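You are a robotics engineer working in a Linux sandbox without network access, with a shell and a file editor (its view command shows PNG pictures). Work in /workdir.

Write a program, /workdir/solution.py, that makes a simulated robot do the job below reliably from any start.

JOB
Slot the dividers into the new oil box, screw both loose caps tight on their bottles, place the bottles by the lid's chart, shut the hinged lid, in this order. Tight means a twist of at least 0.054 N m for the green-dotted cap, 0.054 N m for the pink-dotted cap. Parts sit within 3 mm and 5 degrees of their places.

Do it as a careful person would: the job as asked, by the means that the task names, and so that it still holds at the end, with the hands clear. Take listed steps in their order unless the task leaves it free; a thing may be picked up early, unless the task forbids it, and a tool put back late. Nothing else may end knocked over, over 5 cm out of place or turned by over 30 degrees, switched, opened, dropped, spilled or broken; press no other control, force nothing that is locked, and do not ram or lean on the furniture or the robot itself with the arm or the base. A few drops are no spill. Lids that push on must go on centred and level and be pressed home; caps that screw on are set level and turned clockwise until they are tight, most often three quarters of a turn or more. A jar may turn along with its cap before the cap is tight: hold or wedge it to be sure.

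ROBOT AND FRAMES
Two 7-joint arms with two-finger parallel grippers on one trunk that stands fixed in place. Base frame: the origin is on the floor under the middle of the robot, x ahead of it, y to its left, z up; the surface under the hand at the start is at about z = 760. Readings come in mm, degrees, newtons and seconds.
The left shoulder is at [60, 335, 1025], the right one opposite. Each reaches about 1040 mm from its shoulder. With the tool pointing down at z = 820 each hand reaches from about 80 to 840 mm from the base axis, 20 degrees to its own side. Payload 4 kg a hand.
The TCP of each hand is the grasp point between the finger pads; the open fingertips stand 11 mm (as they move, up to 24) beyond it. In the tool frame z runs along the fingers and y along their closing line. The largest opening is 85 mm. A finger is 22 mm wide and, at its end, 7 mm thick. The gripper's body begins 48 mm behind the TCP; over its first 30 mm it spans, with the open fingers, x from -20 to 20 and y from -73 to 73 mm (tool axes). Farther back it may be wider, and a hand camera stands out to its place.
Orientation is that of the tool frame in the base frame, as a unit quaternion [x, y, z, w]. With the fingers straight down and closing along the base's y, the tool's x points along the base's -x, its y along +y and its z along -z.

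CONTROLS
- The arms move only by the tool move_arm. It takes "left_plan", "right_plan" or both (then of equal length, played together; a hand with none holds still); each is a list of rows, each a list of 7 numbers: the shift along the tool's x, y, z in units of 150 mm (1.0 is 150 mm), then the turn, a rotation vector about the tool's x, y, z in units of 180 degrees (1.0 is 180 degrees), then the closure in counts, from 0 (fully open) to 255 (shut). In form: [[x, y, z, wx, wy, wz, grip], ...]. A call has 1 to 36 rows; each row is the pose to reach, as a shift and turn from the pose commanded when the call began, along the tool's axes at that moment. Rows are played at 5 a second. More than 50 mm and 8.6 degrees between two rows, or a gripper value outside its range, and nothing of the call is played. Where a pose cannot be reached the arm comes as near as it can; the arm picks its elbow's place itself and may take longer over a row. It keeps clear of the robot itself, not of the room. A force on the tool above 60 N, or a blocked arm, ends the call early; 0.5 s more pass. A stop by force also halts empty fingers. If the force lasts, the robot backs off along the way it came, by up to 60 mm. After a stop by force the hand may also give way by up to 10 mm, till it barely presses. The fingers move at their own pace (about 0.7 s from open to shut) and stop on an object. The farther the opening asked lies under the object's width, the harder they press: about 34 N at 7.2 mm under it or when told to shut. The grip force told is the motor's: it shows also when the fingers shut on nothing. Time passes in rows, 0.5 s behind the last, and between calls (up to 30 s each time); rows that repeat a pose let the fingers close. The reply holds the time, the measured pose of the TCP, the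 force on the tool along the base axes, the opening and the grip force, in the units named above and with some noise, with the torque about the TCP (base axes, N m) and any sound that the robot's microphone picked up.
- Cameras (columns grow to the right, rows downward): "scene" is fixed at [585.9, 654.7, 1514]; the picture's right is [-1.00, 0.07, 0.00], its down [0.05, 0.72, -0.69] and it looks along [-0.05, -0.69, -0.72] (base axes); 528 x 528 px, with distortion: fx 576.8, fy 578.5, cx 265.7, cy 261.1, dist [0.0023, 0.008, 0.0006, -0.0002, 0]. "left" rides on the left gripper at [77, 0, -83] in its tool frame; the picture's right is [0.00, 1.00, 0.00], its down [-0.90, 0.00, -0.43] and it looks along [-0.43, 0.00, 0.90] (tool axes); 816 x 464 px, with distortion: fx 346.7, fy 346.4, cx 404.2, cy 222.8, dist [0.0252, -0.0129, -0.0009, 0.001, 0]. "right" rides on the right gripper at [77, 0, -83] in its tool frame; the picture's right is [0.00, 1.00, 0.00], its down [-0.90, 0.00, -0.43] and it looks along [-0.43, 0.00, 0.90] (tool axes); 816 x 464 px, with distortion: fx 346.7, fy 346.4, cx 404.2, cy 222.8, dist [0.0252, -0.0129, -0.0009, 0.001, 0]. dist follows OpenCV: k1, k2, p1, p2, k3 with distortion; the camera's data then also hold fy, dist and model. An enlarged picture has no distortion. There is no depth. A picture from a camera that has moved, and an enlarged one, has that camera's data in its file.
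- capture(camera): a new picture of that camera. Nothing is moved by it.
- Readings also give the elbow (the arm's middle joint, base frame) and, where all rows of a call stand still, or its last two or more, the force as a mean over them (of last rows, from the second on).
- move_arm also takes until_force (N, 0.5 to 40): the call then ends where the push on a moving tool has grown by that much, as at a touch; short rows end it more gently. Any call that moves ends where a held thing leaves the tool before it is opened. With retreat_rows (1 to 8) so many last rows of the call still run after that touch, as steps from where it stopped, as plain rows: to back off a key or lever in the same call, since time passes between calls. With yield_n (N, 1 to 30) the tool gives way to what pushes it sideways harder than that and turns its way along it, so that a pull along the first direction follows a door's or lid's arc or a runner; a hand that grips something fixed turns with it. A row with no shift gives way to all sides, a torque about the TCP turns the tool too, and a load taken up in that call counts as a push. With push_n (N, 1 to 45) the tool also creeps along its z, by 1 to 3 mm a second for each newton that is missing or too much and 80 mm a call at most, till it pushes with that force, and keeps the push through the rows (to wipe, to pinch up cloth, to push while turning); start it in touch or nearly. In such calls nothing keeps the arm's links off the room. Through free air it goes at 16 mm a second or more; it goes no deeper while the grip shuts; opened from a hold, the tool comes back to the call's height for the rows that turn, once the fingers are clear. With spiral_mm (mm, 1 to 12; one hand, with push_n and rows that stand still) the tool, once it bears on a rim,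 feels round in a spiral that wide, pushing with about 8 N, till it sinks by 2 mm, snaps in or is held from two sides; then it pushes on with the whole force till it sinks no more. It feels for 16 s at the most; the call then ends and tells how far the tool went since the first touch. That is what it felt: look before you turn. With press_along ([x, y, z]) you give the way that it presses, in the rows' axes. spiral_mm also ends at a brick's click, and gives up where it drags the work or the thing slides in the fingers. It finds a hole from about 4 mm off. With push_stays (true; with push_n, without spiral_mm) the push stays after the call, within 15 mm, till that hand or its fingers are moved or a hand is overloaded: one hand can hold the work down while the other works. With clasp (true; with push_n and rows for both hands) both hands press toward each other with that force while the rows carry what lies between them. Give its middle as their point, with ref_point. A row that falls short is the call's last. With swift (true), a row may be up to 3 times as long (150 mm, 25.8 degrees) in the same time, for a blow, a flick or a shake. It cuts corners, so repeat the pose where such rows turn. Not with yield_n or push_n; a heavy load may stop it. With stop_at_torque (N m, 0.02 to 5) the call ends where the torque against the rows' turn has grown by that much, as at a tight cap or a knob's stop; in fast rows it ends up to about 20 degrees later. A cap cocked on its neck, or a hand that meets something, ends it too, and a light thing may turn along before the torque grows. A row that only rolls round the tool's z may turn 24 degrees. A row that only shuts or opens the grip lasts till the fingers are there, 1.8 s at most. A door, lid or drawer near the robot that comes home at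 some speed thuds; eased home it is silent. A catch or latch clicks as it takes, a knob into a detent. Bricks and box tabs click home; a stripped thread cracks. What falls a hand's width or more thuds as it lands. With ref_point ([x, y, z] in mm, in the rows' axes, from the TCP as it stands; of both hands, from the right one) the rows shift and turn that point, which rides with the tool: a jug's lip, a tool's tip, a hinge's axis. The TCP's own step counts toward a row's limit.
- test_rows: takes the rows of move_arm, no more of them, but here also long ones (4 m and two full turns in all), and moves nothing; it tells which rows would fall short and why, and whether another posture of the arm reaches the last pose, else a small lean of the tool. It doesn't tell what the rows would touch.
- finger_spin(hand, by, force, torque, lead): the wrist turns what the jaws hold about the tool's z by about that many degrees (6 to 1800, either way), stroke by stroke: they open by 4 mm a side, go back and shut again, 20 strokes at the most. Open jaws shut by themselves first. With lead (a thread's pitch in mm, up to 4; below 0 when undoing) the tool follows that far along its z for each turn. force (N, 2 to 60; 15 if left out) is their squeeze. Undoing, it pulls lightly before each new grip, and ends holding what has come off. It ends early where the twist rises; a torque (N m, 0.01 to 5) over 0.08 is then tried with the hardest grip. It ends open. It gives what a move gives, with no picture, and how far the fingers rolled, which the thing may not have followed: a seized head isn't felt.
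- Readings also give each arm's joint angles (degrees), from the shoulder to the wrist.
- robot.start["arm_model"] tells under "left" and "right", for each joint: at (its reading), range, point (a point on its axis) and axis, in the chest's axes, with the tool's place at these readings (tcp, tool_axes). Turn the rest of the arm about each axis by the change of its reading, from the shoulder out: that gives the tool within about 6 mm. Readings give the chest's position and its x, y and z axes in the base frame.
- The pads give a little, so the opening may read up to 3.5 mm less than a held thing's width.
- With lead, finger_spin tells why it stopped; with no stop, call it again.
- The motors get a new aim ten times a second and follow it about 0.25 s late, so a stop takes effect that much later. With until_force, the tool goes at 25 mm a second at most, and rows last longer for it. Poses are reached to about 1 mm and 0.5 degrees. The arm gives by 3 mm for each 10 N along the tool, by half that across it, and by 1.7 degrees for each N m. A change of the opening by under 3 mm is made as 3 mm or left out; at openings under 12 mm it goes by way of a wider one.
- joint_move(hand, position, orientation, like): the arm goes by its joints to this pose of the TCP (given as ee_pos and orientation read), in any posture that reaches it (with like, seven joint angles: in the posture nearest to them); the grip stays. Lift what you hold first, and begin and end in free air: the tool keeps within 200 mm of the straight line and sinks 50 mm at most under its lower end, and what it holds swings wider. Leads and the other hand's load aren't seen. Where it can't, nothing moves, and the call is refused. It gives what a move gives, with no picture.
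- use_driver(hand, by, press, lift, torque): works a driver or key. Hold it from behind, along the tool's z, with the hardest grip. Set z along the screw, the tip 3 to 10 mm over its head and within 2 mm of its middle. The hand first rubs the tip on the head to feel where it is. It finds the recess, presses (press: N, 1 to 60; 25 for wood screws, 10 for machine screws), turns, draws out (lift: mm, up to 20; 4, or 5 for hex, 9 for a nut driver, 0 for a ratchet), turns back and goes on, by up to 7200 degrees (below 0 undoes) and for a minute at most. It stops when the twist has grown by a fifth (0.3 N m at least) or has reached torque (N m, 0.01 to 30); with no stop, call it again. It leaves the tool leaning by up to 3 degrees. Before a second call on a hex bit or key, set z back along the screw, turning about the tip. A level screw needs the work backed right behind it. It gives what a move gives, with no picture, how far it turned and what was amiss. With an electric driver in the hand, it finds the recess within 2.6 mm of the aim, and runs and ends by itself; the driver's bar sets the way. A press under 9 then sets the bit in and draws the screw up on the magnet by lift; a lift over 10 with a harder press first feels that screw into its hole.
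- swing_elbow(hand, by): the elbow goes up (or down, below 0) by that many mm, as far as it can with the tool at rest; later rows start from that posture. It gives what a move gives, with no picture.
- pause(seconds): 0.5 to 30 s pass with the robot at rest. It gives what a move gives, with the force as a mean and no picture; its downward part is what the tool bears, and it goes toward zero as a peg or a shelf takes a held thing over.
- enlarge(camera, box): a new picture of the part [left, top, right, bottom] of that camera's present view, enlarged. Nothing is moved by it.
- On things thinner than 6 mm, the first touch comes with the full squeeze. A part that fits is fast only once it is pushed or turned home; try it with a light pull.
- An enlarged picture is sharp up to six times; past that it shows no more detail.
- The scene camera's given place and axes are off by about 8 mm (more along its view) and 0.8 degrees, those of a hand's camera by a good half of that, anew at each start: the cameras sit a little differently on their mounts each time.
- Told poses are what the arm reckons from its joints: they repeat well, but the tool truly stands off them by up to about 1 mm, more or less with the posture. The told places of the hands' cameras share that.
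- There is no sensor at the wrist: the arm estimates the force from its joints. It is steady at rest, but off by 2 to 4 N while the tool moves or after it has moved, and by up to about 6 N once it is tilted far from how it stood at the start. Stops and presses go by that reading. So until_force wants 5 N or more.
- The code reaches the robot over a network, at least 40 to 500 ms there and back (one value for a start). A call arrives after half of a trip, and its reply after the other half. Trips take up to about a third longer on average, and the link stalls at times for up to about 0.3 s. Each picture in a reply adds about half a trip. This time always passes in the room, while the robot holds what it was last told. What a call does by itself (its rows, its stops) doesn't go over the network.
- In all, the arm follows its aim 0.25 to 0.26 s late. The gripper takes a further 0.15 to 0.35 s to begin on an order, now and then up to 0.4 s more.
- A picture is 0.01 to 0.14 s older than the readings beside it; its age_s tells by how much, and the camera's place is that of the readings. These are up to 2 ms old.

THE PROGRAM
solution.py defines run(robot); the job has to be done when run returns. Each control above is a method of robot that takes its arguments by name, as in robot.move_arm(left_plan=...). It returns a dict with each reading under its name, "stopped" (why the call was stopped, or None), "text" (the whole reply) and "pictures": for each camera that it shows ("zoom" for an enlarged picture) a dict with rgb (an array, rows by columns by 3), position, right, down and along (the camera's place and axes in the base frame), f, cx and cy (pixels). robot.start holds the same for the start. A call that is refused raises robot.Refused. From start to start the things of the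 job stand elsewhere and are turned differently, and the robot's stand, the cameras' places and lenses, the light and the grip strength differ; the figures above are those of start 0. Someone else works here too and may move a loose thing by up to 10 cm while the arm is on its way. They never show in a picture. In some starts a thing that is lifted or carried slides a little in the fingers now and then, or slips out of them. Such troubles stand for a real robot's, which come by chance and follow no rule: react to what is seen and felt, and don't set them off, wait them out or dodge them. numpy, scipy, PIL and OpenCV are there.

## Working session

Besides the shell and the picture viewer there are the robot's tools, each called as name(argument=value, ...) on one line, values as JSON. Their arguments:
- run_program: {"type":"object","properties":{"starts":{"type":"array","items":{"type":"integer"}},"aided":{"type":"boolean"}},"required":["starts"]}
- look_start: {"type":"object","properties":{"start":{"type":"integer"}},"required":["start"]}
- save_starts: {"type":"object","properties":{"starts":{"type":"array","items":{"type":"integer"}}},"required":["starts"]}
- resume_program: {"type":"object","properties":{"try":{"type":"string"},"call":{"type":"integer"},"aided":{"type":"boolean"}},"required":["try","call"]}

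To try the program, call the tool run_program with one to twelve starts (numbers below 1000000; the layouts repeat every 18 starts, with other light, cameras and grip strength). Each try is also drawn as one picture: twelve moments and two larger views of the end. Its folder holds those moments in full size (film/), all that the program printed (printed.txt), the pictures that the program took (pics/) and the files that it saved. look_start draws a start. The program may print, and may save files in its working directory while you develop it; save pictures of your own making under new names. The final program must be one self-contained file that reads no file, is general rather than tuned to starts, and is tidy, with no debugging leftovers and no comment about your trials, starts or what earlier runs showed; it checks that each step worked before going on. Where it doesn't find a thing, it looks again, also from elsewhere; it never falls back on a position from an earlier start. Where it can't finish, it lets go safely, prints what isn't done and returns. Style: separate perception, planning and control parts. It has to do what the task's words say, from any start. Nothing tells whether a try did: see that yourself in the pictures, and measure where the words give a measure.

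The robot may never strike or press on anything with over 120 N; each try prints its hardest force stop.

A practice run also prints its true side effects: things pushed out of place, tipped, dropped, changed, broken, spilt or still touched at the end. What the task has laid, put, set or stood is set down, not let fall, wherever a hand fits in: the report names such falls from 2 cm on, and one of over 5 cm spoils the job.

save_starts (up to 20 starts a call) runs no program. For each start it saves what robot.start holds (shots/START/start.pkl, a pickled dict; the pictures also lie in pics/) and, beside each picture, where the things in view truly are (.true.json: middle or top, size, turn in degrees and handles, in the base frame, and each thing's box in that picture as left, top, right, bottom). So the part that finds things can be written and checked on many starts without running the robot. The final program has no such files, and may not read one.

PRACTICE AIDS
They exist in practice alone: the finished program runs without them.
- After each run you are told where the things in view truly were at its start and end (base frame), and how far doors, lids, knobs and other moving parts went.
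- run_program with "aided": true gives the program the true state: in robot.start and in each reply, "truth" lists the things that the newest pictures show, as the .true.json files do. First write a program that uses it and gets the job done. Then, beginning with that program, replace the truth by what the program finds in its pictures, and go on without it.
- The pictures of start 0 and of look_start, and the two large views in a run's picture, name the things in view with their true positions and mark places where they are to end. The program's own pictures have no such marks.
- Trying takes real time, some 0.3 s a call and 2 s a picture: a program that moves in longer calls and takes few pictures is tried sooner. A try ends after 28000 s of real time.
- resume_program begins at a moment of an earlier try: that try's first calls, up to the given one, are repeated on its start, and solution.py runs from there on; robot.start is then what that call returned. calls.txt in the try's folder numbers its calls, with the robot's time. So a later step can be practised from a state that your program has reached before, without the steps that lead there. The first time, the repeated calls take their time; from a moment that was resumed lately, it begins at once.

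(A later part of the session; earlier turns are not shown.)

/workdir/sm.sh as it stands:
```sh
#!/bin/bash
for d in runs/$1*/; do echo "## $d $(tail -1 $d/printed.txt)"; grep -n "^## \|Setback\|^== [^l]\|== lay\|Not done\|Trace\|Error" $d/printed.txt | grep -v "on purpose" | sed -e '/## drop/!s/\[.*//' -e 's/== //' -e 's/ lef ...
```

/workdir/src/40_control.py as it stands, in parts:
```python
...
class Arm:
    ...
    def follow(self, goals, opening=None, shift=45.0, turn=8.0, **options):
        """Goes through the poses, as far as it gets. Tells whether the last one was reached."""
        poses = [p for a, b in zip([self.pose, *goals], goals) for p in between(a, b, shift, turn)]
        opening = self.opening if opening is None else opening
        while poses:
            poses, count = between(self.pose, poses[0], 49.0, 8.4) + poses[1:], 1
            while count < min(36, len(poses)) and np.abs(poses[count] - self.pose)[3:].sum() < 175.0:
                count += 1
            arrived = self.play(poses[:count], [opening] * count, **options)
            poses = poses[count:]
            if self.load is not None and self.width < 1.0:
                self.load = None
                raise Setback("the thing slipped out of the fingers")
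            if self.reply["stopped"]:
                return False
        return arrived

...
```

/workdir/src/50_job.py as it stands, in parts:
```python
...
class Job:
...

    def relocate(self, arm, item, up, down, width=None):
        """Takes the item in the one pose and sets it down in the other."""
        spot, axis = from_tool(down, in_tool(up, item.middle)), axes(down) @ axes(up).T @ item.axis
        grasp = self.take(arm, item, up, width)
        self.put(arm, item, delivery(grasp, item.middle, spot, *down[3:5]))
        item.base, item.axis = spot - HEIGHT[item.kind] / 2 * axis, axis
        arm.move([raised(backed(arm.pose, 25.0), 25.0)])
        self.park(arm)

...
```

run_program(starts=[600,0,9,100,22,53,404,411,207,418], aided=true)

```text
start 600: the program ran to its end; ended at 1096 s after 683 calls; force stops 0; side effects: none; picture: runs/034_start600/film.png
truly, at the start (base frame, mm): long divider middle [560.0, -165.0, 785.0], turned -90.0 degrees; short divider middle [460.0, -165.0, 785.0], turned -90.0 degrees; long divider middle [510.0, -165.0, 785.0], turned -90.0 degrees; short divider middle [410.0, -165.0, 785.0], turned -90.0 degrees; patchouli oil bottle middle [500.0, 213.0, 799.0], turned -115.0 degrees; lime oil bottle middle [439.0, 139.0, 797.0], turned -81.0 degrees; clove oil bottle middle [556.0, 136.0, 799.0], turned 137.0 degrees; jasmine oil bottle middle [537.0, 380.0, 790.0], turned -19.0 degrees; chamomile oil bottle middle [532.0, 272.0, 799.0], turned 95.0 degrees; rose oil bottle middle [416.0, 198.0, 797.0], turned -80.0 degrees; pepper oil bottle middle [497.0, 122.0, 799.0], turned 68.0 degrees; mandarin oil bottle middle [399.0, 246.0, 799.0], turned -11.0 degrees; juniper oil bottle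 middle [587.0, 228.0, 799.0], turned 14.0 degrees; green-dotted cap middle [352.0, 141.0, 778.0], turned 115.0 degrees; pink-dotted cap middle [329.0, 227.0, 769.0], turned -104.0 degrees; hinged lid middle [603.0, 30.0, 868.0], turned to 108.0 degrees (shut 0.0, open 108.0)
truly, at the end (base frame, mm): long divider middle [490.0, 48.0, 790.0], turned 0.0 degrees; short divider middle [510.0, 29.0, 790.0], turned -90.0 degrees; long divider middle [490.0, 11.0, 790.0], turned 0.0 degrees; short divider middle [470.0, 29.0, 790.0], turned -90.0 degrees; patchouli oil bottle middle [530.0, 66.0, 804.0], turned -48.0 degrees; lime oil bottle middle [531.0, 30.0, 802.0], turned -177.0 degrees; clove oil bottle middle [531.0, -7.0, 804.0], turned 91.0 degrees; jasmine oil bottle middle [491.0, 66.0, 804.0], turned -65.0 degrees; chamomile oil bottle middle [492.0, 29.0, 804.0], turned 65.0 degrees; rose oil bottle middle [491.0, -7.0, 802.0], turned 163.0 degrees; pepper oil bottle middle [451.0, 66.0, 804.0], turned 113.0 degrees; mandarin oil bottle middle [450.0, 29.0, 804.0], turned -41.0 degrees; juniper oil bottle middle [451.0, -8.0, 804.0], turned -21.0 degrees; green-dotted cap middle [531.0, 30.0, 825.0], turned 13.0 degrees; pink-dotted cap middle [491.0, -7.0, 825.0], turned 92.0 degrees; hinged lid middle [490.0, 30.0, 840.0], turned to -0.0 degrees (shut 0.0, open 108.0)
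truly, parts that move: hinged lid turns from 0 (shut) to 108 (open) degrees: 108 at the start, -0 to 108 on the way, -0 at the end
                                                                                                                                                                                                                                                                                                                                                                                                                                                                                                                                                                                                                                                                                                                                                                                                                                                                                                                                                                                                                                                                                                                                                                                                                                                                                                                                                                                                                                                                                                                                                                                                                                                                                                                                                                                                                                                                                                                                                                                                                                                                                                                                                                                                                                                                                                                                                            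                                                                                                                                                                                                                   
END t 1096.1 cpu 51

start 0: the program ran to its end; ended at 1325 s after 795 calls; force stops 0; side effects: none; picture: runs/034_start0/film.png
truly, at the start (base frame, mm): long divider middle [660.0, -215.0, 785.0], turned -90.0 degrees; short divider middle [560.0, -215.0, 785.0], turned -90.0 degrees; long divider middle [610.0, -215.0, 785.0], turned -90.0 degrees; short divider middle [510.0, -215.0, 785.0], turned -90.0 degrees; patchouli oil bottle middle [600.0, 163.0, 799.0], turned -115.0 degrees; lime oil bottle middle [540.0, 105.0, 797.0], turned -78.0 degrees; clove oil bottle middle [660.0, 105.0, 799.0], turned -91.0 degrees; jasmine oil bottle middle [660.0, 221.0, 799.0], turned -104.0 degrees; chamomile oil bottle middle [608.0, 297.0, 773.0], turned -6.0 degrees; rose oil bottle middle [540.0, 159.0, 797.0], turned -80.0 degrees; pepper oil bottle middle [600.0, 101.0, 799.0], turned -93.0 degrees; mandarin oil bottle middle [544.0, 299.0, 772.0], turned 173.0 degrees; juniper oil bottle middle [660.0, 159.0, 799.0], turned -69.0 degrees; green-dotted cap middle [432.0, 130.0, 770.0], turned -97.0 degrees; pink-dotted cap middle [495.0, 183.0, 778.0], turned -113.0 degrees; hinged lid middle [703.0, -20.0, 868.0], turned to 108.0 degrees (shut 0.0, open 108.0)
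truly, at the end (base frame, mm): long divider middle [590.0, -2.0, 790.0], turned 0.0 degrees; short divider middle [610.0, -21.0, 790.0], turned -90.0 degrees; long divider middle [590.0, -39.0, 790.0], turned 0.0 degrees; short divider middle [570.0, -21.0, 790.0], turned -90.0 degrees; patchouli oil bottle middle [629.0, 16.0, 804.0], turned -43.0 degrees; lime oil bottle middle [630.0, -19.0, 802.0], turned -149.0 degrees; clove oil bottle middle [631.0, -57.0, 804.0], turned -121.0 degrees; jasmine oil bottle middle [591.0, 16.0, 804.0], turned -134.0 degrees; chamomile oil bottle middle [590.0, -20.0, 804.0], turned -91.0 degrees; rose oil bottle middle [590.0, -57.0, 802.0], turned 162.0 degrees; pepper oil bottle middle [551.0, 15.0, 804.0], turned -123.0 degrees; mandarin oil bottle middle [552.0, -20.0, 804.0], turned -161.0 degrees; juniper oil bottle middle [552.0, -57.0, 804.0], turned -99.0 degrees; green-dotted cap middle [630.0, -19.0, 825.0], turned -49.0 degrees; pink-dotted cap middle [590.0, -57.0, 825.0], turned 79.0 degrees; hinged lid middle [590.0, -21.0, 840.0], turned to -0.0 degrees (shut 0.0, open 108.0)
truly, parts that move: hinged lid turns from 0 (shut) to 108 (open) degrees: 108 at the start, -0 to 108 on the way, -0 at the end
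                                                                                                                                                                                                                                                                                                                                                                                                                                                                                                                                                                                                                                                                                                                                                                                                                                                                                                                                                                                                                                                                                                                                                                                                                                                                                                                                                                                                                                                                                                                                                                                                                                                                                                                                                                                                                                                                                                                                                                                                                                                                                                                                                                                                                                                                                                                                                                                                                                                                                                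                                                                               
END t 1325.0 cpu 53

start 9: the program ran to its end; ended at 1591 s after 830 calls; force stops 0; side effects: none; picture: runs/034_start9/film.png
truly, at the start (base frame, mm): long divider middle [560.0, -65.0, 785.0], turned -90.0 degrees; short divider middle [460.0, -65.0, 785.0], turned -90.0 degrees; long divider middle [510.0, -65.0, 785.0], turned -90.0 degrees; short divider middle [410.0, -65.0, 785.0], turned -90.0 degrees; patchouli oil bottle middle [500.0, 313.0, 799.0], turned -115.0 degrees; lime oil bottle middle [427.0, 243.0, 797.0], turned 29.0 degrees; clove oil bottle middle [560.0, 255.0, 799.0], turned -91.0 degrees; jasmine oil bottle middle [554.0, 440.0, 772.0], turned 179.0 degrees; chamomile oil bottle middle [531.0, 359.0, 799.0], turned -168.0 degrees; rose oil bottle middle [440.0, 309.0, 797.0], turned -80.0 degrees; pepper oil bottle middle [494.0, 221.0, 799.0], turned -82.0 degrees; mandarin oil bottle middle [442.0, 440.0, 772.0], turned -180.0 degrees; juniper oil bottle middle [571.0, 306.0, 799.0], turned 45.0 degrees; green-dotted cap middle [326.0, 264.0, 770.0], turned -80.0 degrees; pink-dotted cap middle [383.0, 309.0, 778.0], turned -90.0 degrees; hinged lid middle [603.0, 130.0, 868.0], turned to 108.0 degrees (shut 0.0, open 108.0)
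truly, at the end (base frame, mm): long divider middle [490.0, 148.0, 790.0], turned 0.0 degrees; short divider middle [510.0, 130.0, 790.0], turned -90.0 degrees; long divider middle [490.0, 111.0, 790.0], turned 0.0 degrees; short divider middle [471.0, 129.0, 790.0], turned -90.0 degrees; patchouli oil bottle middle [530.0, 167.0, 804.0], turned -55.0 degrees; lime oil bottle middle [531.0, 129.0, 802.0], turned -92.0 degrees; clove oil bottle middle [531.0, 92.0, 804.0], turned -136.0 degrees; jasmine oil bottle middle [491.0, 165.0, 804.0], turned 126.0 degrees; chamomile oil bottle middle [492.0, 129.0, 804.0], turned 147.0 degrees; rose oil bottle middle [491.0, 93.0, 802.0], turned 146.0 degrees; pepper oil bottle middle [452.0, 166.0, 804.0], turned -37.0 degrees; mandarin oil bottle middle [452.0, 129.0, 804.0], turned 157.0 degrees; juniper oil bottle middle [452.0, 94.0, 804.0], turned 15.0 degrees; green-dotted cap middle [531.0, 129.0, 825.0], turned 24.0 degrees; pink-dotted cap middle [491.0, 93.0, 825.0], turned 109.0 degrees; hinged lid middle [490.0, 130.0, 840.0], turned to -0.0 degrees (shut 0.0, open 108.0)
truly, parts that move: hinged lid turns from 0 (shut) to 108 (open) degrees: 108 at the start, -0 to 108 on the way, -0 at the end
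                                                                                                                                                                                                                                                                                                                                                                                                                                                                                                                                                                                                                                                                                                                                                                                                                                                                                                                                                                                                                                                                                                                                                                                                                                                                                                                                                                                                                                                                                                                                                                                                                                                                                                                                                                                                                                                                                                                                                                                                                                                                                                                                                                                                                                                                                                                                                                                                                                                                                                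                                                                               
END t 1591.1 cpu 64

start 100: the program ran to its end; ended at 1106 s after 661 calls; force stops 0; side effects: none; picture: runs/034_start100/film.png
truly, at the start (base frame, mm): long divider middle [610.0, -215.0, 785.0], turned -90.0 degrees; short divider middle [510.0, -215.0, 785.0], turned -90.0 degrees; long divider middle [560.0, -215.0, 785.0], turned -90.0 degrees; short divider middle [460.0, -215.0, 785.0], turned -90.0 degrees; patchouli oil bottle middle [550.0, 163.0, 799.0], turned -115.0 degrees; lime oil bottle middle [480.0, 83.0, 797.0], turned 58.0 degrees; clove oil bottle middle [610.0, 105.0, 799.0], turned -91.0 degrees; jasmine oil bottle middle [582.0, 322.0, 790.0], turned 66.0 degrees; chamomile oil bottle middle [586.0, 228.0, 799.0], turned -107.0 degrees; rose oil bottle middle [490.0, 159.0, 797.0], turned -80.0 degrees; pepper oil bottle middle [550.0, 101.0, 799.0], turned -93.0 degrees; mandarin oil bottle middle [511.0, 279.0, 790.0], turned -2.0 degrees; juniper oil bottle middle [610.0, 159.0, 799.0], turned -69.0 degrees; green-dotted cap middle [382.0, 84.0, 769.0], turned 171.0 degrees; pink-dotted cap middle [378.0, 150.0, 769.0], turned 38.0 degrees; hinged lid middle [653.0, -20.0, 868.0], turned to 108.0 degrees (shut 0.0, open 108.0)
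truly, at the end (base frame, mm): long divider middle [540.0, -2.0, 790.0], turned 0.0 degrees; short divider middle [560.0, -21.0, 790.0], turned -90.0 degrees; long divider middle [540.0, -39.0, 790.0], turned 0.0 degrees; short divider middle [521.0, -21.0, 790.0], turned -90.0 degrees; patchouli oil bottle middle [580.0, 16.0, 804.0], turned -16.0 degrees; lime oil bottle middle [580.0, -20.0, 802.0], turned -17.0 degrees; clove oil bottle middle [581.0, -59.0, 804.0], turned -121.0 degrees; jasmine oil bottle middle [540.0, 16.0, 804.0], turned 21.0 degrees; chamomile oil bottle middle [540.0, -20.0, 804.0], turned -137.0 degrees; rose oil bottle middle [541.0, -57.0, 802.0], turned 164.0 degrees; pepper oil bottle middle [501.0, 17.0, 804.0], turned -123.0 degrees; mandarin oil bottle middle [501.0, -20.0, 804.0], turned -47.0 degrees; juniper oil bottle middle [501.0, -57.0, 804.0], turned -99.0 degrees; green-dotted cap middle [580.0, -20.0, 825.0], turned 89.0 degrees; pink-dotted cap middle [541.0, -57.0, 825.0], turned -124.0 degrees; hinged lid middle [540.0, -20.0, 840.0], turned to -0.0 degrees (shut 0.0, open 108.0)
truly, parts that move: hinged lid turns from 0 (shut) to 108 (open) degrees: 108 at the start, -0 to 108 on the way, -0 at the end
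                                                                                                                                                                                                                                                                                                                                                                                                                                                                                                                                                                                                                                                                                                                                                                                                                                                                                                                                                                                                                                                                                                                                                                                                                                                                                                                                                                                                                                                                                                                                                                                                                                                                                                                                                                                                                                                                                                                                                                                                                                                                                                                                                                                                                                                                                                                                                                                                                                                                                                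                                                                               
END t 1106.2 cpu 44

start 22: the program ran to its end; ended at 990 s after 664 calls; force stops 0; side effects: none; picture: runs/034_start22/film.png
truly, at the start (base frame, mm): long divider middle [610.0, -115.0, 785.0], turned -90.0 degrees; short divider middle [510.0, -115.0, 785.0], turned -90.0 degrees; long divider middle [560.0, -115.0, 785.0], turned -90.0 degrees; short divider middle [460.0, -115.0, 785.0], turned -90.0 degrees; patchouli oil bottle middle [550.0, 263.0, 799.0], turned -115.0 degrees; lime oil bottle middle [497.0, 190.0, 797.0], turned 24.0 degrees; clove oil bottle middle [610.0, 205.0, 799.0], turned -91.0 degrees; jasmine oil bottle middle [654.0, 397.0, 773.0], turned -168.0 degrees; chamomile oil bottle middle [550.0, 317.0, 799.0], turned -67.0 degrees; rose oil bottle middle [490.0, 259.0, 797.0], turned -80.0 degrees; pepper oil bottle middle [550.0, 201.0, 799.0], turned -93.0 degrees; mandarin oil bottle middle [402.0, 337.0, 799.0], turned -60.0 degrees; juniper oil bottle middle [610.0, 259.0, 799.0], turned -69.0 degrees; green-dotted cap middle [379.0, 178.0, 769.0], turned -62.0 degrees; pink-dotted cap middle [381.0, 279.0, 769.0], turned 157.0 degrees; hinged lid middle [653.0, 80.0, 868.0], turned to 108.0 degrees (shut 0.0, open 108.0)
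truly, at the end (base frame, mm): long divider middle [539.0, 97.0, 790.0], turned 0.0 degrees; short divider middle [560.0, 79.0, 790.0], turned -90.0 degrees; long divider middle [539.0, 61.0, 790.0], turned 0.0 degrees; short divider middle [520.0, 79.0, 790.0], turned -90.0 degrees; patchouli oil bottle middle [579.0, 117.0, 804.0], turned -55.0 degrees; lime oil bottle middle [579.0, 79.0, 802.0], turned -69.0 degrees; clove oil bottle middle [579.0, 42.0, 804.0], turned -136.0 degrees; jasmine oil bottle middle [540.0, 116.0, 804.0], turned 111.0 degrees; chamomile oil bottle middle [540.0, 79.0, 804.0], turned -112.0 degrees; rose oil bottle middle [540.0, 43.0, 802.0], turned 161.0 degrees; pepper oil bottle middle [499.0, 115.0, 804.0], turned -123.0 degrees; mandarin oil bottle middle [501.0, 80.0, 804.0], turned -104.0 degrees; juniper oil bottle middle [500.0, 42.0, 804.0], turned -76.0 degrees; green-dotted cap middle [579.0, 79.0, 825.0], turned 162.0 degrees; pink-dotted cap middle [540.0, 43.0, 825.0], turned -25.0 degrees; hinged lid middle [539.0, 79.0, 840.0], turned to -0.0 degrees (shut 0.0, open 108.0)
truly, parts that move: hinged lid turns from 0 (shut) to 108 (open) degrees: 108 at the start, -0 to 108 on the way, -0 at the end
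                                                                                                                                                                                                                                                                                                                                                                                                                                                                                                                                                                                                                                                                                                                                                                                                                                                                                                                                                                                                                                                                                                                                                                                                                                                                                                                                                                                                                                                                                                                                                                                                                                                                                                                                                                                                                                                                                                                                                                                                                                                                                                                                                                                                                                                                                                                                                                                                                                                                                                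                                                                                
END t 989.9 cpu 44

start 53: the program ran to its end; ended at 1325 s after 795 calls; force stops 0; side effects: none; picture: runs/034_start53/film.png
truly, at the start (base frame, mm): long divider middle [710.0, -215.0, 785.0], turned -90.0 degrees; short divider middle [610.0, -215.0, 785.0], turned -90.0 degrees; long divider middle [660.0, -215.0, 785.0], turned -90.0 degrees; short divider middle [560.0, -215.0, 785.0], turned -90.0 degrees; patchouli oil bottle middle [637.0, 145.0, 799.0], turned 110.0 degrees; lime oil bottle middle [590.0, 105.0, 797.0], turned -78.0 degrees; clove oil bottle middle [725.0, 107.0, 799.0], turned -100.0 degrees; jasmine oil bottle middle [735.0, 228.0, 799.0], turned 16.0 degrees; chamomile oil bottle middle [693.0, 225.0, 799.0], turned -84.0 degrees; rose oil bottle middle [590.0, 159.0, 797.0], turned -80.0 degrees; pepper oil bottle middle [650.0, 101.0, 799.0], turned -93.0 degrees; mandarin oil bottle middle [562.0, 298.0, 773.0], turned 2.0 degrees; juniper oil bottle middle [735.0, 156.0, 799.0], turned 83.0 degrees; green-dotted cap middle [477.0, 63.0, 770.0], turned -87.0 degrees; pink-dotted cap middle [544.0, 148.0, 778.0], turned -138.0 degrees; hinged lid middle [753.0, -20.0, 868.0], turned to 108.0 degrees (shut 0.0, open 108.0)
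truly, at the end (base frame, mm): long divider middle [640.0, -2.0, 790.0], turned 0.0 degrees; short divider middle [660.0, -21.0, 790.0], turned -90.0 degrees; long divider middle [640.0, -39.0, 790.0], turned 0.0 degrees; short divider middle [621.0, -21.0, 790.0], turned 90.0 degrees; patchouli oil bottle middle [679.0, 16.0, 804.0], turned 80.0 degrees; lime oil bottle middle [680.0, -20.0, 802.0], turned -150.0 degrees; clove oil bottle middle [680.0, -58.0, 804.0], turned -100.0 degrees; jasmine oil bottle middle [641.0, 16.0, 804.0], turned -14.0 degrees; chamomile oil bottle middle [641.0, -21.0, 804.0], turned -114.0 degrees; rose oil bottle middle [640.0, -57.0, 802.0], turned 161.0 degrees; pepper oil bottle middle [600.0, 16.0, 804.0], turned -63.0 degrees; mandarin oil bottle middle [600.0, -21.0, 804.0], turned -108.0 degrees; juniper oil bottle middle [600.0, -57.0, 804.0], turned 68.0 degrees; green-dotted cap middle [680.0, -20.0, 825.0], turned -133.0 degrees; pink-dotted cap middle [640.0, -57.0, 825.0], turned 76.0 degrees; hinged lid middle [640.0, -21.0, 840.0], turned to -0.0 degrees (shut 0.0, open 108.0)
truly, parts that move: hinged lid turns from 0 (shut) to 108 (open) degrees: 108 at the start, -0 to 108 on the way, -0 at the end
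                                                                                                                                                                                                                                                                                                                                                                                                                                                                                                                                                                                                                                                                                                                                                                                                                                                                                                                                                                                                                                                                                                                                                                                                                                                                                                                                                                                                                                                                                                                                                                                                                                                                                                                                                                                                                                                                                                                                                                                                                                                                                                                                                                                                                                                                                                                                                                                                                                                                                                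                                                                               
END t 1324.5 cpu 60

start 404: the program ran to its end; ended at 1169 s after 791 calls; force stops 0; side effects: none; picture: runs/034_start404/film.png
truly, at the start (base frame, mm): long divider middle [660.0, -165.0, 785.0], turned -90.0 degrees; short divider middle [560.0, -165.0, 785.0], turned -90.0 degrees; long divider middle [610.0, -165.0, 785.0], turned -90.0 degrees; short divider middle [510.0, -165.0, 785.0], turned -90.0 degrees; patchouli oil bottle middle [600.0, 213.0, 799.0], turned -115.0 degrees; lime oil bottle middle [507.0, 133.0, 797.0], turned -120.0 degrees; clove oil bottle middle [660.0, 155.0, 799.0], turned -91.0 degrees; jasmine oil bottle middle [660.0, 271.0, 799.0], turned -104.0 degrees; chamomile oil bottle middle [600.0, 267.0, 799.0], turned -67.0 degrees; rose oil bottle middle [526.0, 198.0, 797.0], turned 158.0 degrees; pepper oil bottle middle [616.0, 160.0, 799.0], turned -99.0 degrees; mandarin oil bottle middle [540.0, 271.0, 799.0], turned -106.0 degrees; juniper oil bottle middle [685.0, 221.0, 799.0], turned -139.0 degrees; green-dotted cap middle [491.0, 73.0, 778.0], turned -90.0 degrees; pink-dotted cap middle [432.0, 198.0, 770.0], turned -96.0 degrees; hinged lid middle [703.0, 30.0, 868.0], turned to 108.0 degrees (shut 0.0, open 108.0)
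truly, at the end (base frame, mm): long divider middle [591.0, 47.0, 790.0], turned 0.0 degrees; short divider middle [611.0, 29.0, 790.0], turned -90.0 degrees; long divider middle [591.0, 10.0, 790.0], turned 0.0 degrees; short divider middle [571.0, 28.0, 790.0], turned -90.0 degrees; patchouli oil bottle middle [630.0, 67.0, 804.0], turned 35.0 degrees; lime oil bottle middle [631.0, 28.0, 802.0], turned -160.0 degrees; clove oil bottle middle [632.0, -7.0, 804.0], turned -136.0 degrees; jasmine oil bottle middle [590.0, 65.0, 804.0], turned -149.0 degrees; chamomile oil bottle middle [592.0, 29.0, 804.0], turned -116.0 degrees; rose oil bottle middle [592.0, -8.0, 802.0], turned 42.0 degrees; pepper oil bottle middle [552.0, 65.0, 804.0], turned -114.0 degrees; mandarin oil bottle middle [552.0, 28.0, 804.0], turned -136.0 degrees; juniper oil bottle middle [552.0, -9.0, 804.0], turned -155.0 degrees; green-dotted cap middle [631.0, 28.0, 825.0], turned -163.0 degrees; pink-dotted cap middle [592.0, -8.0, 825.0], turned -86.0 degrees; hinged lid middle [591.0, 29.0, 840.0], turned to -0.0 degrees (shut 0.0, open 108.0)
truly, parts that move: hinged lid turns from 0 (shut) to 108 (open) degrees: 108 at the start, -0 to 108 on the way, -0 at the end
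                                                                                                                                                                                                                                                                                                                                                                                                                                                                                                                                                                                                                                                                                                                                                                                                                                                                                                                                                                                                                                                                                                                                                                                                                                                                                                                                                                                                                                                                                                                                                                                                                                                                                                                                                                                                                                                                                                                                                                                                                                                                                                                                                                                                                                                                                                                                                                                                                                                                                                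                                                                               
END t 1168.6 cpu 53

start 411: the program ran to its end; ended at 1322 s after 725 calls; force stops 0; side effects: none; picture: runs/034_start411/film.png
truly, at the start (base frame, mm): long divider middle [610.0, -215.0, 785.0], turned -90.0 degrees; short divider middle [510.0, -215.0, 785.0], turned -90.0 degrees; long divider middle [560.0, -215.0, 785.0], turned -90.0 degrees; short divider middle [460.0, -215.0, 785.0], turned -90.0 degrees; patchouli oil bottle middle [550.0, 163.0, 799.0], turned -115.0 degrees; lime oil bottle middle [490.0, 105.0, 797.0], turned -78.0 degrees; clove oil bottle middle [609.0, 85.0, 799.0], turned -1.0 degrees; jasmine oil bottle middle [607.0, 297.0, 790.0], turned -179.0 degrees; chamomile oil bottle middle [556.0, 304.0, 790.0], turned 178.0 degrees; rose oil bottle middle [490.0, 159.0, 797.0], turned -80.0 degrees; pepper oil bottle middle [550.0, 101.0, 799.0], turned -93.0 degrees; mandarin oil bottle middle [449.0, 227.0, 799.0], turned -150.0 degrees; juniper oil bottle middle [617.0, 179.0, 799.0], turned 21.0 degrees; green-dotted cap middle [375.0, 88.0, 770.0], turned 80.0 degrees; pink-dotted cap middle [433.0, 159.0, 778.0], turned -90.0 degrees; hinged lid middle [653.0, -20.0, 868.0], turned to 108.0 degrees (shut 0.0, open 108.0)
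truly, at the end (base frame, mm): long divider middle [540.0, -3.0, 790.0], turned 0.0 degrees; short divider middle [560.0, -21.0, 790.0], turned -90.0 degrees; long divider middle [540.0, -40.0, 790.0], turned 0.0 degrees; short divider middle [520.0, -21.0, 790.0], turned -90.0 degrees; patchouli oil bottle middle [579.0, 16.0, 804.0], turned -140.0 degrees; lime oil bottle middle [579.0, -21.0, 802.0], turned -175.0 degrees; clove oil bottle middle [580.0, -58.0, 804.0], turned -16.0 degrees; jasmine oil bottle middle [540.0, 17.0, 804.0], turned 137.0 degrees; chamomile oil bottle middle [540.0, -20.0, 804.0], turned 133.0 degrees; rose oil bottle middle [540.0, -58.0, 802.0], turned -179.0 degrees; pepper oil bottle middle [500.0, 16.0, 804.0], turned -123.0 degrees; mandarin oil bottle middle [501.0, -21.0, 804.0], turned -180.0 degrees; juniper oil bottle middle [501.0, -57.0, 804.0], turned -9.0 degrees; green-dotted cap middle [579.0, -21.0, 825.0], turned -85.0 degrees; pink-dotted cap middle [540.0, -58.0, 825.0], turned 95.0 degrees; hinged lid middle [540.0, -21.0, 840.0], turned to -0.0 degrees (shut 0.0, open 108.0)
truly, parts that move: hinged lid turns from 0 (shut) to 108 (open) degrees: 108 at the start, -0 to 108 on the way, -0 at the end
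                                                                                                                                                                                                                                                                                                                                                                                                                                                                                                                                                                                                                                                                                                                                                                                                                                                                                                                                                                                                                                                                                                                                                                                                                                                                                                                                                                                                                                                                                                                                                                                                                                                                                                                                                                                                                                                                                                                                                                                                                                                                                                                                                                                                                                                                                                                                                                                                                                                                                                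                                                                               
END t 1321.7 cpu 56

start 207: the program ran to its end; ended at 1268 s after 776 calls; force stops 0; side effects: none; picture: runs/034_start207/film.png
truly, at the start (base frame, mm): long divider middle [560.0, -65.0, 785.0], turned -90.0 degrees; short divider middle [460.0, -65.0, 785.0], turned -90.0 degrees; long divider middle [510.0, -65.0, 785.0], turned -90.0 degrees; short divider middle [410.0, -65.0, 785.0], turned -90.0 degrees; patchouli oil bottle middle [500.0, 313.0, 799.0], turned -115.0 degrees; lime oil bottle middle [427.0, 243.0, 797.0], turned 29.0 degrees; clove oil bottle middle [560.0, 255.0, 799.0], turned -91.0 degrees; jasmine oil bottle middle [554.0, 440.0, 772.0], turned 179.0 degrees; chamomile oil bottle middle [531.0, 359.0, 799.0], turned -168.0 degrees; rose oil bottle middle [440.0, 309.0, 797.0], turned -80.0 degrees; pepper oil bottle middle [494.0, 221.0, 799.0], turned -82.0 degrees; mandarin oil bottle middle [442.0, 440.0, 772.0], turned -180.0 degrees; juniper oil bottle middle [571.0, 306.0, 799.0], turned 45.0 degrees; green-dotted cap middle [326.0, 264.0, 770.0], turned -80.0 degrees; pink-dotted cap middle [383.0, 309.0, 778.0], turned -90.0 degrees; hinged lid middle [603.0, 130.0, 868.0], turned to 108.0 degrees (shut 0.0, open 108.0)
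truly, at the end (base frame, mm): long divider middle [490.0, 149.0, 790.0], turned 0.0 degrees; short divider middle [511.0, 130.0, 790.0], turned -90.0 degrees; long divider middle [490.0, 112.0, 790.0], turned 0.0 degrees; short divider middle [470.0, 130.0, 790.0], turned -90.0 degrees; patchouli oil bottle middle [530.0, 167.0, 804.0], turned -70.0 degrees; lime oil bottle middle [530.0, 129.0, 802.0], turned -92.0 degrees; clove oil bottle middle [529.0, 94.0, 804.0], turned -136.0 degrees; jasmine oil bottle middle [491.0, 167.0, 804.0], turned 128.0 degrees; chamomile oil bottle middle [491.0, 130.0, 804.0], turned 148.0 degrees; rose oil bottle middle [490.0, 94.0, 802.0], turned 149.0 degrees; pepper oil bottle middle [450.0, 166.0, 804.0], turned -37.0 degrees; mandarin oil bottle middle [452.0, 130.0, 804.0], turned 169.0 degrees; juniper oil bottle middle [452.0, 93.0, 804.0], turned 15.0 degrees; green-dotted cap middle [530.0, 129.0, 825.0], turned -88.0 degrees; pink-dotted cap middle [490.0, 94.0, 825.0], turned 112.0 degrees; hinged lid middle [490.0, 130.0, 840.0], turned to -0.0 degrees (shut 0.0, open 108.0)
truly, parts that move: hinged lid turns from 0 (shut) to 108 (open) degrees: 108 at the start, -0 to 108 on the way, -0 at the end
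                                                                                                                                                                                                                                                                                                                                                                                                                                                                                                                                                                                                                                                                                                                                                                                                                                                                                                                                                                                                                                                                                                                                                                                                                                                                                                                                                                                                                                                                                                                                                                                                                                                                                                                                                                                                                                                                                                                                                                                                                                                                                                                                                                                                                                                                                                                                                                                                                                                                                                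                                                                               
END t 1267.8 cpu 59

start 418: the program ran to its end; ended at 1343 s after 829 calls; force stops 0; side effects: none; picture: runs/034_start418/film.png
truly, at the start (base frame, mm): long divider middle [610.0, -115.0, 785.0], turned -90.0 degrees; short divider middle [510.0, -115.0, 785.0], turned -90.0 degrees; long divider middle [560.0, -115.0, 785.0], turned -90.0 degrees; short divider middle [460.0, -115.0, 785.0], turned -90.0 degrees; patchouli oil bottle middle [550.0, 263.0, 799.0], turned -115.0 degrees; lime oil bottle middle [497.0, 190.0, 797.0], turned 24.0 degrees; clove oil bottle middle [610.0, 205.0, 799.0], turned -91.0 degrees; jasmine oil bottle middle [654.0, 397.0, 773.0], turned -168.0 degrees; chamomile oil bottle middle [550.0, 317.0, 799.0], turned -67.0 degrees; rose oil bottle middle [490.0, 259.0, 797.0], turned -80.0 degrees; pepper oil bottle middle [550.0, 201.0, 799.0], turned -93.0 degrees; mandarin oil bottle middle [402.0, 337.0, 799.0], turned -60.0 degrees; juniper oil bottle middle [610.0, 259.0, 799.0], turned -69.0 degrees; green-dotted cap middle [379.0, 178.0, 769.0], turned -62.0 degrees; pink-dotted cap middle [381.0, 279.0, 769.0], turned 157.0 degrees; hinged lid middle [653.0, 80.0, 868.0], turned to 108.0 degrees (shut 0.0, open 108.0)
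truly, at the end (base frame, mm): long divider middle [540.0, 98.0, 790.0], turned 0.0 degrees; short divider middle [561.0, 79.0, 790.0], turned -90.0 degrees; long divider middle [541.0, 61.0, 790.0], turned 0.0 degrees; short divider middle [520.0, 79.0, 790.0], turned -90.0 degrees; patchouli oil bottle middle [580.0, 117.0, 804.0], turned -55.0 degrees; lime oil bottle middle [580.0, 81.0, 802.0], turned -67.0 degrees; clove oil bottle middle [581.0, 43.0, 804.0], turned -136.0 degrees; jasmine oil bottle middle [541.0, 116.0, 804.0], turned 108.0 degrees; chamomile oil bottle middle [542.0, 81.0, 804.0], turned -97.0 degrees; rose oil bottle middle [541.0, 44.0, 802.0], turned 160.0 degrees; pepper oil bottle middle [500.0, 118.0, 804.0], turned -123.0 degrees; mandarin oil bottle middle [501.0, 81.0, 804.0], turned -104.0 degrees; juniper oil bottle middle [501.0, 44.0, 804.0], turned -84.0 degrees; green-dotted cap middle [580.0, 81.0, 825.0], turned 165.0 degrees; pink-dotted cap middle [541.0, 44.0, 825.0], turned -25.0 degrees; hinged lid middle [540.0, 79.0, 840.0], turned to -0.0 degrees (shut 0.0, open 108.0)
truly, parts that move: hinged lid turns from 0 (shut) to 108 (open) degrees: 108 at the start, -0 to 108 on the way, -0 at the end
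                                                                                                                                                                                                                                                                                                                                                                                                                                                                                                                                                                                                                                                                                                                                                                                                                                                                                                                                                                                                                                                                                                                                                                                                                                                                                                                                                                                                                                                                                                                                                                                                                                                                                                                                                                                                                                                                                                                                                                                                                                                                                                                                                                                                                                                                                                                                                                                                                                                                                                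                                                                               
END t 1342.8 cpu 71
```

```bash
cd /workdir && ./sm.sh 034 12 | sed 's/screw_on cap/S/g; s/run_down b/R/g; s/tighten b/T/g; s/relocate/rel/g; s/cap#None/c/g; s/the thing slipped out of the fingers/SLIP/; s/Setback //'
```

```text
## runs/034_start0/ END t 1325.0 cpu 53
 D122 D122 D113
   !191  SLIP -> D113 S#3 R3 T3 up c rel c up c rel c S#7
   !482  the thing is not where it was -> S#7 R7 T7 P#7 P#2 P#6 P#3 P#0 P#8 P#5 up b4 rel b4 P#4 up b1 rel b1 P#1 swing_lid
## runs/034_start100/ END t 1106.2 cpu 44
 D122 D122 D113 D113 S#3 R3 T3 S#7 R7 T7 P#7 P#2 P#6 P#3 P#0 P#8
   !707  SLIP -> P#8 P#4 P#1 P#5 swing_lid
## runs/034_start207/ END t 1267.8 cpu 59
 D122 D122 D113 D113 S#3 R3 T3 up c rel c up c rel c S#7 R7 T7 P#2 P#7 P#6 P#3 P#0 P#8 P#4 up b5 rel b5 P#5 up b1 rel b1 P#1 P#6 swing_lid
## runs/034_start22/ END t 989.9 cpu 44
 D122 D122 D113 D113 S#3 R3 T3 S#7 R7 T7 P#7 P#2 P#6 P#3 P#0 P#8 P#4 P#1 up b5 rel b5 P#5 swing_lid
## runs/034_start404/ END t 1168.6 cpu 53
 D122 D122 D113 D113 up c rel c up c rel c S#3 R3 T3 S#7 R7 T7
   !527  SLIP -> up b7 rel b7 T7 P#7 P#6 P#2 P#3 P#8 P#0 P#4 P#5 P#1 P#8 swing_lid
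## runs/034_start411/ END t 1321.7 cpu 56
 D122 D122 D113 D113 S#3 R3 T3 up c rel c up c rel c S#7 R7 T7 P#6 P#2 P#7 P#3 P#8
   !752  SLIP -> P#8 P#0 P#1 P#5 P#4 swing_lid
## runs/034_start418/ END t 1342.8 cpu 71
 D122
   !108  SLIP -> lay_flat div122 lay_flat div122 turn_on_edge div122 D122 D113 D113 S#3 R3 T3 S#7 R7 T7 P#7 P#2 P#6 P#3
   !807  SLIP -> P#0 P#8 P#4 P#1 up b3 rel b3 P#3 up b5 rel b5 P#5 swing_lid
## runs/034_start53/ END t 1324.5 cpu 60
 D122
   !110  SLIP -> D122 D113
   !224  SLIP -> lay_flat div113 turn_on_edge div113 D113 S#3 R3 T3 up c rel c S#7 R7 T7 P#7 P#2 P#6 P#8 P#3 P#0 P#4 P#5 up b1 rel b1 P#1 swing_lid
## runs/034_start600/ END t 1096.1 cpu 51
 D122 D122 D113 D113 S#3 R3 T3 S#7 R7 T7 P#2 P#6 P#7 P#3 P#8
   !669  SLIP -> P#8 P#0 P#1 P#4 P#5
   !855  SLIP -> P#5 swing_lid
## runs/034_start9/ END t 1591.1 cpu 64
 D122 D122 D113 D113 S#3 R3 T3 up c rel c up c rel c S#7 R7 T7 P#2 P#7 P#6 P#3 P#0 P#8 P#4 up b5 rel b5 P#5 up b1 rel b1 P#1 swing_lid
```

```bash
cd /workdir && awk 'length>120{print FILENAME":"FNR":"$0}' src/*.py | sed 's/^src\/\(..\)[a-z_]*.py/\1/' | cut -c1-200; python -m pyflakes --version; python -m black --version; python -m pycodestyle --version
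```

```text
00:196:        return [(self.point(0.0, 0.0, (MAT_Z + RIM_Z) / 2), self.axes * [1, 1, -1], np.r_[BOX_HALF, (RIM_Z - MAT_Z) / 2]),
00:197:                (self.lid_point(angle, LID_LENGTH / 2, 0.0, LID_DEPTH / 2), self.lid_axes(angle), np.r_[BOX_HALF, LID_DEPTH / 2])]
20:239:    profiles = np.mean([feature(view.colours(line + aside * edges.along[:, None])) for aside in (-0.6, 0.0, 0.6)], axis=0)
20:243:    found = offsets[5 + peak] + blur / 2 * np.clip((after - before) / np.maximum(4 * fall - 2 * (before + after), 1e-6), -1, 1)
20:285:    points = np.vstack([lattice((-120, -60, MAT_Z), (-85, 60, MAT_Z), 5.0), lattice((-60, -130, MAT_Z), (60, -95, MAT_Z), 5.0)])
20:301:    """The box, known well or roughly, fitted to its rim in these views; or None. Can find the camera's mount as well."""
20:380:    return edges if divider.roll else edges.only(np.abs((edges.points - divider.middle) @ frame[:, 0]) > HOLDER_HALF[0] + 5.0)
20:387:        divider, shift, contrast = best_match(views, [replace(guess, yaw=guess.yaw + turn) for guess in guesses for turn in turns],
20:396:    lines = np.array([[[end * pitch / 2 + slack, 0.0, depth] for depth in range(4, 14)] for end in (-1, 1) for slack in range(-3, 4)])
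20:397:    darkest = [np.nansum([view.colours(divider.middle + lines * [1, 1, side] @ divider.axes.T)[..., 0].mean(axis=1).reshape(2, -1).min(axis=1)
20:415:        return (self.eye[:2] + rays[..., :2] * (MAT_Z - self.eye[2]) / rays[..., 2:] - self.low)[..., ::-1].astype(np.float32)
20:429:        return areas * self.at(middles[:, None] + np.einsum("nij,nkj->nki", frames, face * halves[:, None])).mean(axis=1)
20:442:        return 200.0 * np.maximum(sunk, 0.0) - 20.0 * np.minimum(sunk, 0.0) - np.mean([m.cover(middles, frames, halves) for m in maps], axis=0)
20:444:    bounds = [*(near[:2, None] + [-50.0, 50.0]), (MAT_Z, MAT_Z + 30.0), (0.0, 180.0), (SHORT, LONG), (-100.0, 100.0), (-12.0, 12.0)]
20:454:    exact = fit_divider(views, [Divider(np.r_[rough.middle[:2], MAT_Z + height / 2], rough.yaw, size, roll) for size in (LONG, SHORT)], 9.0)
20:460:    wood = np.array([view.camera.wood(view.colours(sheet.at(MAT_Z + height))) for view in views for height in (8.0, 26.0)])
20:461:    wood = (np.nan_to_num(wood, nan=1.0).min(axis=0) > 0.7) & np.isfinite(wood).any(axis=0) & (world.mat.margin(sheet.at(MAT_Z)) > 3.0)
20:463:            for middle, length, width, yaw in sheet.patches(cv2.morphologyEx(wood.astype(np.uint8), cv2.MORPH_CLOSE, sheet.ring(0.0, 3.0)))
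20:470:    for rough in upright_strips(views, world, sheet) + [Divider(middle, azimuth(frame[:, 0]), LONG) for middle, frame, _ in world.holders]:
20:477:        left_over = cv2.GaussianBlur(np.maximum(np.mean([wood_map.at(points) for wood_map in maps], axis=0), 0.0), (0, 0), 9.0)
20:494:    return outward * np.median(normals @ (view.position - start) / (normals @ outward)) if np.median(fall) > 0.4 else np.zeros(3)
20:525:    return sorted(zip(*np.nonzero((smooth > 0.0) & (smooth == maximum_filter(smooth, span)))), key=lambda index: -scores[index])
20:535:        return sheet.least(paleness(colours), 0.0, 6.5) - np.fmax(mean_over(paleness(colours), sheet.ring(16.0, 18.0)), 0.8)
20:552:            if can_stand(world, point) and not any(kind != "lying" and norm(point - place) < 5.0 for place in world.doubted):
20:567:    edges = [straight_edge(*(middle + s * CAP_RADIUS * side + end * (half - 2.0) * item.axis for end in (-1.0, 1.0)), s * side, 1.5)
20:571:        edges.append(replace(round_edge(*face, CAP_RADIUS - 0.7, np.linspace(-1.0, 1.0, 9)), outward=np.tile(way, (9, 1))))
20:589:            shapes = [lying_item(item.kind, middle, azimuth(item.axis) + turn) for turn in np.arange(-swing, swing + 0.1, 6.0 * step)]
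20:590:        shape, shift, contrast = best_match(views, shapes, lying_outline if item.lying else top_outline, features, reach, step, 55 if item.lying else 75)
20:630:    spots = np.array([[out, aside, 0.0] for out in np.arange(*span, 1.5) for aside in (-18.0, -6.0, -2.0, 2.0, 6.0, 18.0)])
20:668:    groups = [((45.0, 51.5, 58.0), [CAP_RADIUS], arc, 1.0, 0.0), ((46.0, 51.5, 57.0), [CAP_RADIUS + 2.5], sides, -0.5, 0.0),
20:670:              ((8.0, 14.0, 22.0, 28.0), [BODY_RADIUS], arc, 0.0, 1.0), ((8.0, 18.0, 28.0), [BODY_RADIUS + 2.5], sides, 0.0, -0.5),
20:692:            colours = view.colours(bases[:, None] + np.c_[height, radius * np.cos(angle), radius * np.sin(angle)] @ frames)
20:693:            scores.append(np.nan_to_num(ramp(paleness(colours), 0.8, 1.4)) @ as_white + likeness(colours, colour) @ as_coloured)
20:697:    best = differential_evolution(cost, bounds, maxiter=70, popsize=24, polish=False, updating="deferred", vectorized=True, seed=0)
20:735:            showing = {view: p for view, seen in zip(views, sightings) for _, k, p in seen if k == kind and norm(p - point) < 9.0}
20:736:            item = read_lying(list(showing), np.mean(list(showing.values()), axis=0), chart) if len(showing) > 1 else None
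20:740:    bodies = [item.base + h * item.axis for item in items if item.lying and item.kind != "cap" for h in (8.0, 20.0, 32.0)]
20:741:    return [item for item in items if item.lying or all(norm((item.base - body)[:2]) > item.radius + 8.0 for body in bodies)]
20:745:    """Whether there are nine bottles, each with its number, a cap for each open one, and no more than that many to spare."""
20:759:    match([item for item in items if item.kind == "cap"], [item.number for item in items if item.kind == "open" and item.number is not None])
30:172:            if abs(sight @ cap.axis) > 0.45 and obstacles.distance(cap.middle + np.outer(np.arange(15.0, 200.0, 5.0), sight)).min() > 8.0:
30:255:    failures = sum(norm(p[:3] - hand_pose[:3]) < 8.0 and abs(wrap(2 * (p[3] - hand_pose[3]))) < 40.0 for p in obstacles.failed)
30:275:        merit_down, down = best_side(hand, obstacles, width + jaw_clearance(world, there), lambda s: grasp_from_above(there, s, lean))
30:277:            merit_up, up = best_side(hand, obstacles, width + jaw_clearance(world, item), lambda s: grasp_from_above(item, s, lean))
30:287:        _, grasp = best_side(hand, obstacles, 2 * CAP_RADIUS + JAW_CLEARANCE, lambda side: grasp_from_above(item, side, 0.0, shallow))
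30:310:        up, down = (unwound("right", grasp_divider(*where, lean)) for where in ((divider, divider.yaw + flip), (slot, slot.yaw)))
30:328:    for (x, y, turn), flip in product(((-10.0, -100.0, 0.0), (-10.0, -120.0, 0.0), (-100.0, -20.0, 90.0)), (0.0, 180.0)):
30:338:    return best_of([((abs(d.roll) not in (0.0, 90.0) or world.box.holds(d.middle), d.length == slot.length, not d.roll), d)
30:339:                    for d in world.dividers if d.roll or d.length == slot.length], "no divider for the next slot is in sight")
30:345:    return unwound("right", pose(np.r_[divider.middle[:2], tips + TIP] + along * heading(divider.yaw), divider.yaw + flip))
30:398:    spots = [world.box.point(x, y, MAT_Z) for x, y in ((front, 50.0), (front, 10.0), (front, -30.0), (-50.0, right), (-10.0, right))]
30:399:    for lift, side, spot in product((60.0, 85.0), (90.0, 75.0), sorted(spots, key=lambda spot: norm(spot - HANDS_MEET))):
30:410:    """Places on the mat, in reach of the left hand, where the item could stand with room around it; the nearest first."""
30:443:            if (all(in_reach(hand, p, 125.0, 25.0) for p in between(raised(flat, 50.0), raised(erect, 30.0), 100.0, 15.0)[::-1])
30:487:        if obstacles.distance(item_shape(laid)).min() < 15.0 or (norm(laid.middle - item.middle) < 15.0 and laid.axis @ item.axis > 0.9):
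30:511:        yield from plans_to_set_aside(world, item, (spot for spot in free_spots(world, item, 35.0)[::3] if can_be_righted(
30:515:            yield from plans_to_set_aside(world, other, (spot for spot in free_spots(world, other) if norm(spot - item.middle) > 110.0))
50:9:DIVIDER_VIEWS = (((-130.0, -190.0), (-10.0, -190.0), 90.0), ((110.0, -190.0), (-10.0, -190.0), 90.0),   # eye, target; side
50:84:            if self.aim(arm, survey_view(arm.name, middle + height * UP + 60.0 * heading(side + turn), middle, side + turn)):
50:98:                if len(world.dividers) >= 4 - world.seated and (len(views) > 2 or not any(d.roll for d in world.dividers)):
50:150:                return self.aim(arm, drawn_into_reach(arm.name, pose(cap.middle + 230.0 * UP, facing(arm.name, cap.middle))))
50:214:        """Turns one of the fallen items toward upright; else moves one, or what is in its way, so that this can be done."""
50:272:        lean = best_of([(merit, lean) for lean, merit in leans_for_slot(world, slot).items() if lean <= 0.0], "the slot is out of reach")
50:314:            if arm.lower(seated(nudge, depth - 10.0), 12.0, 5.0, 2.5) < 2.0 and arm.lower(seated(nudge, -1.5), 10.5, 8.0) < 10.5:
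50:328:        lean = best_of([(merit, lean) for lean, merit in leans_for_slot(self.world, slot).items()], "the slot is out of reach")
50:424:        for arm, side in product((self.left, self.right) if world.box.centre[1] > 0 else (self.right, self.left), (90.0, -90.0)):
python3.13: No module named pyflakes
python3.13: No module named black
python3.13: No module named pycodestyle
```

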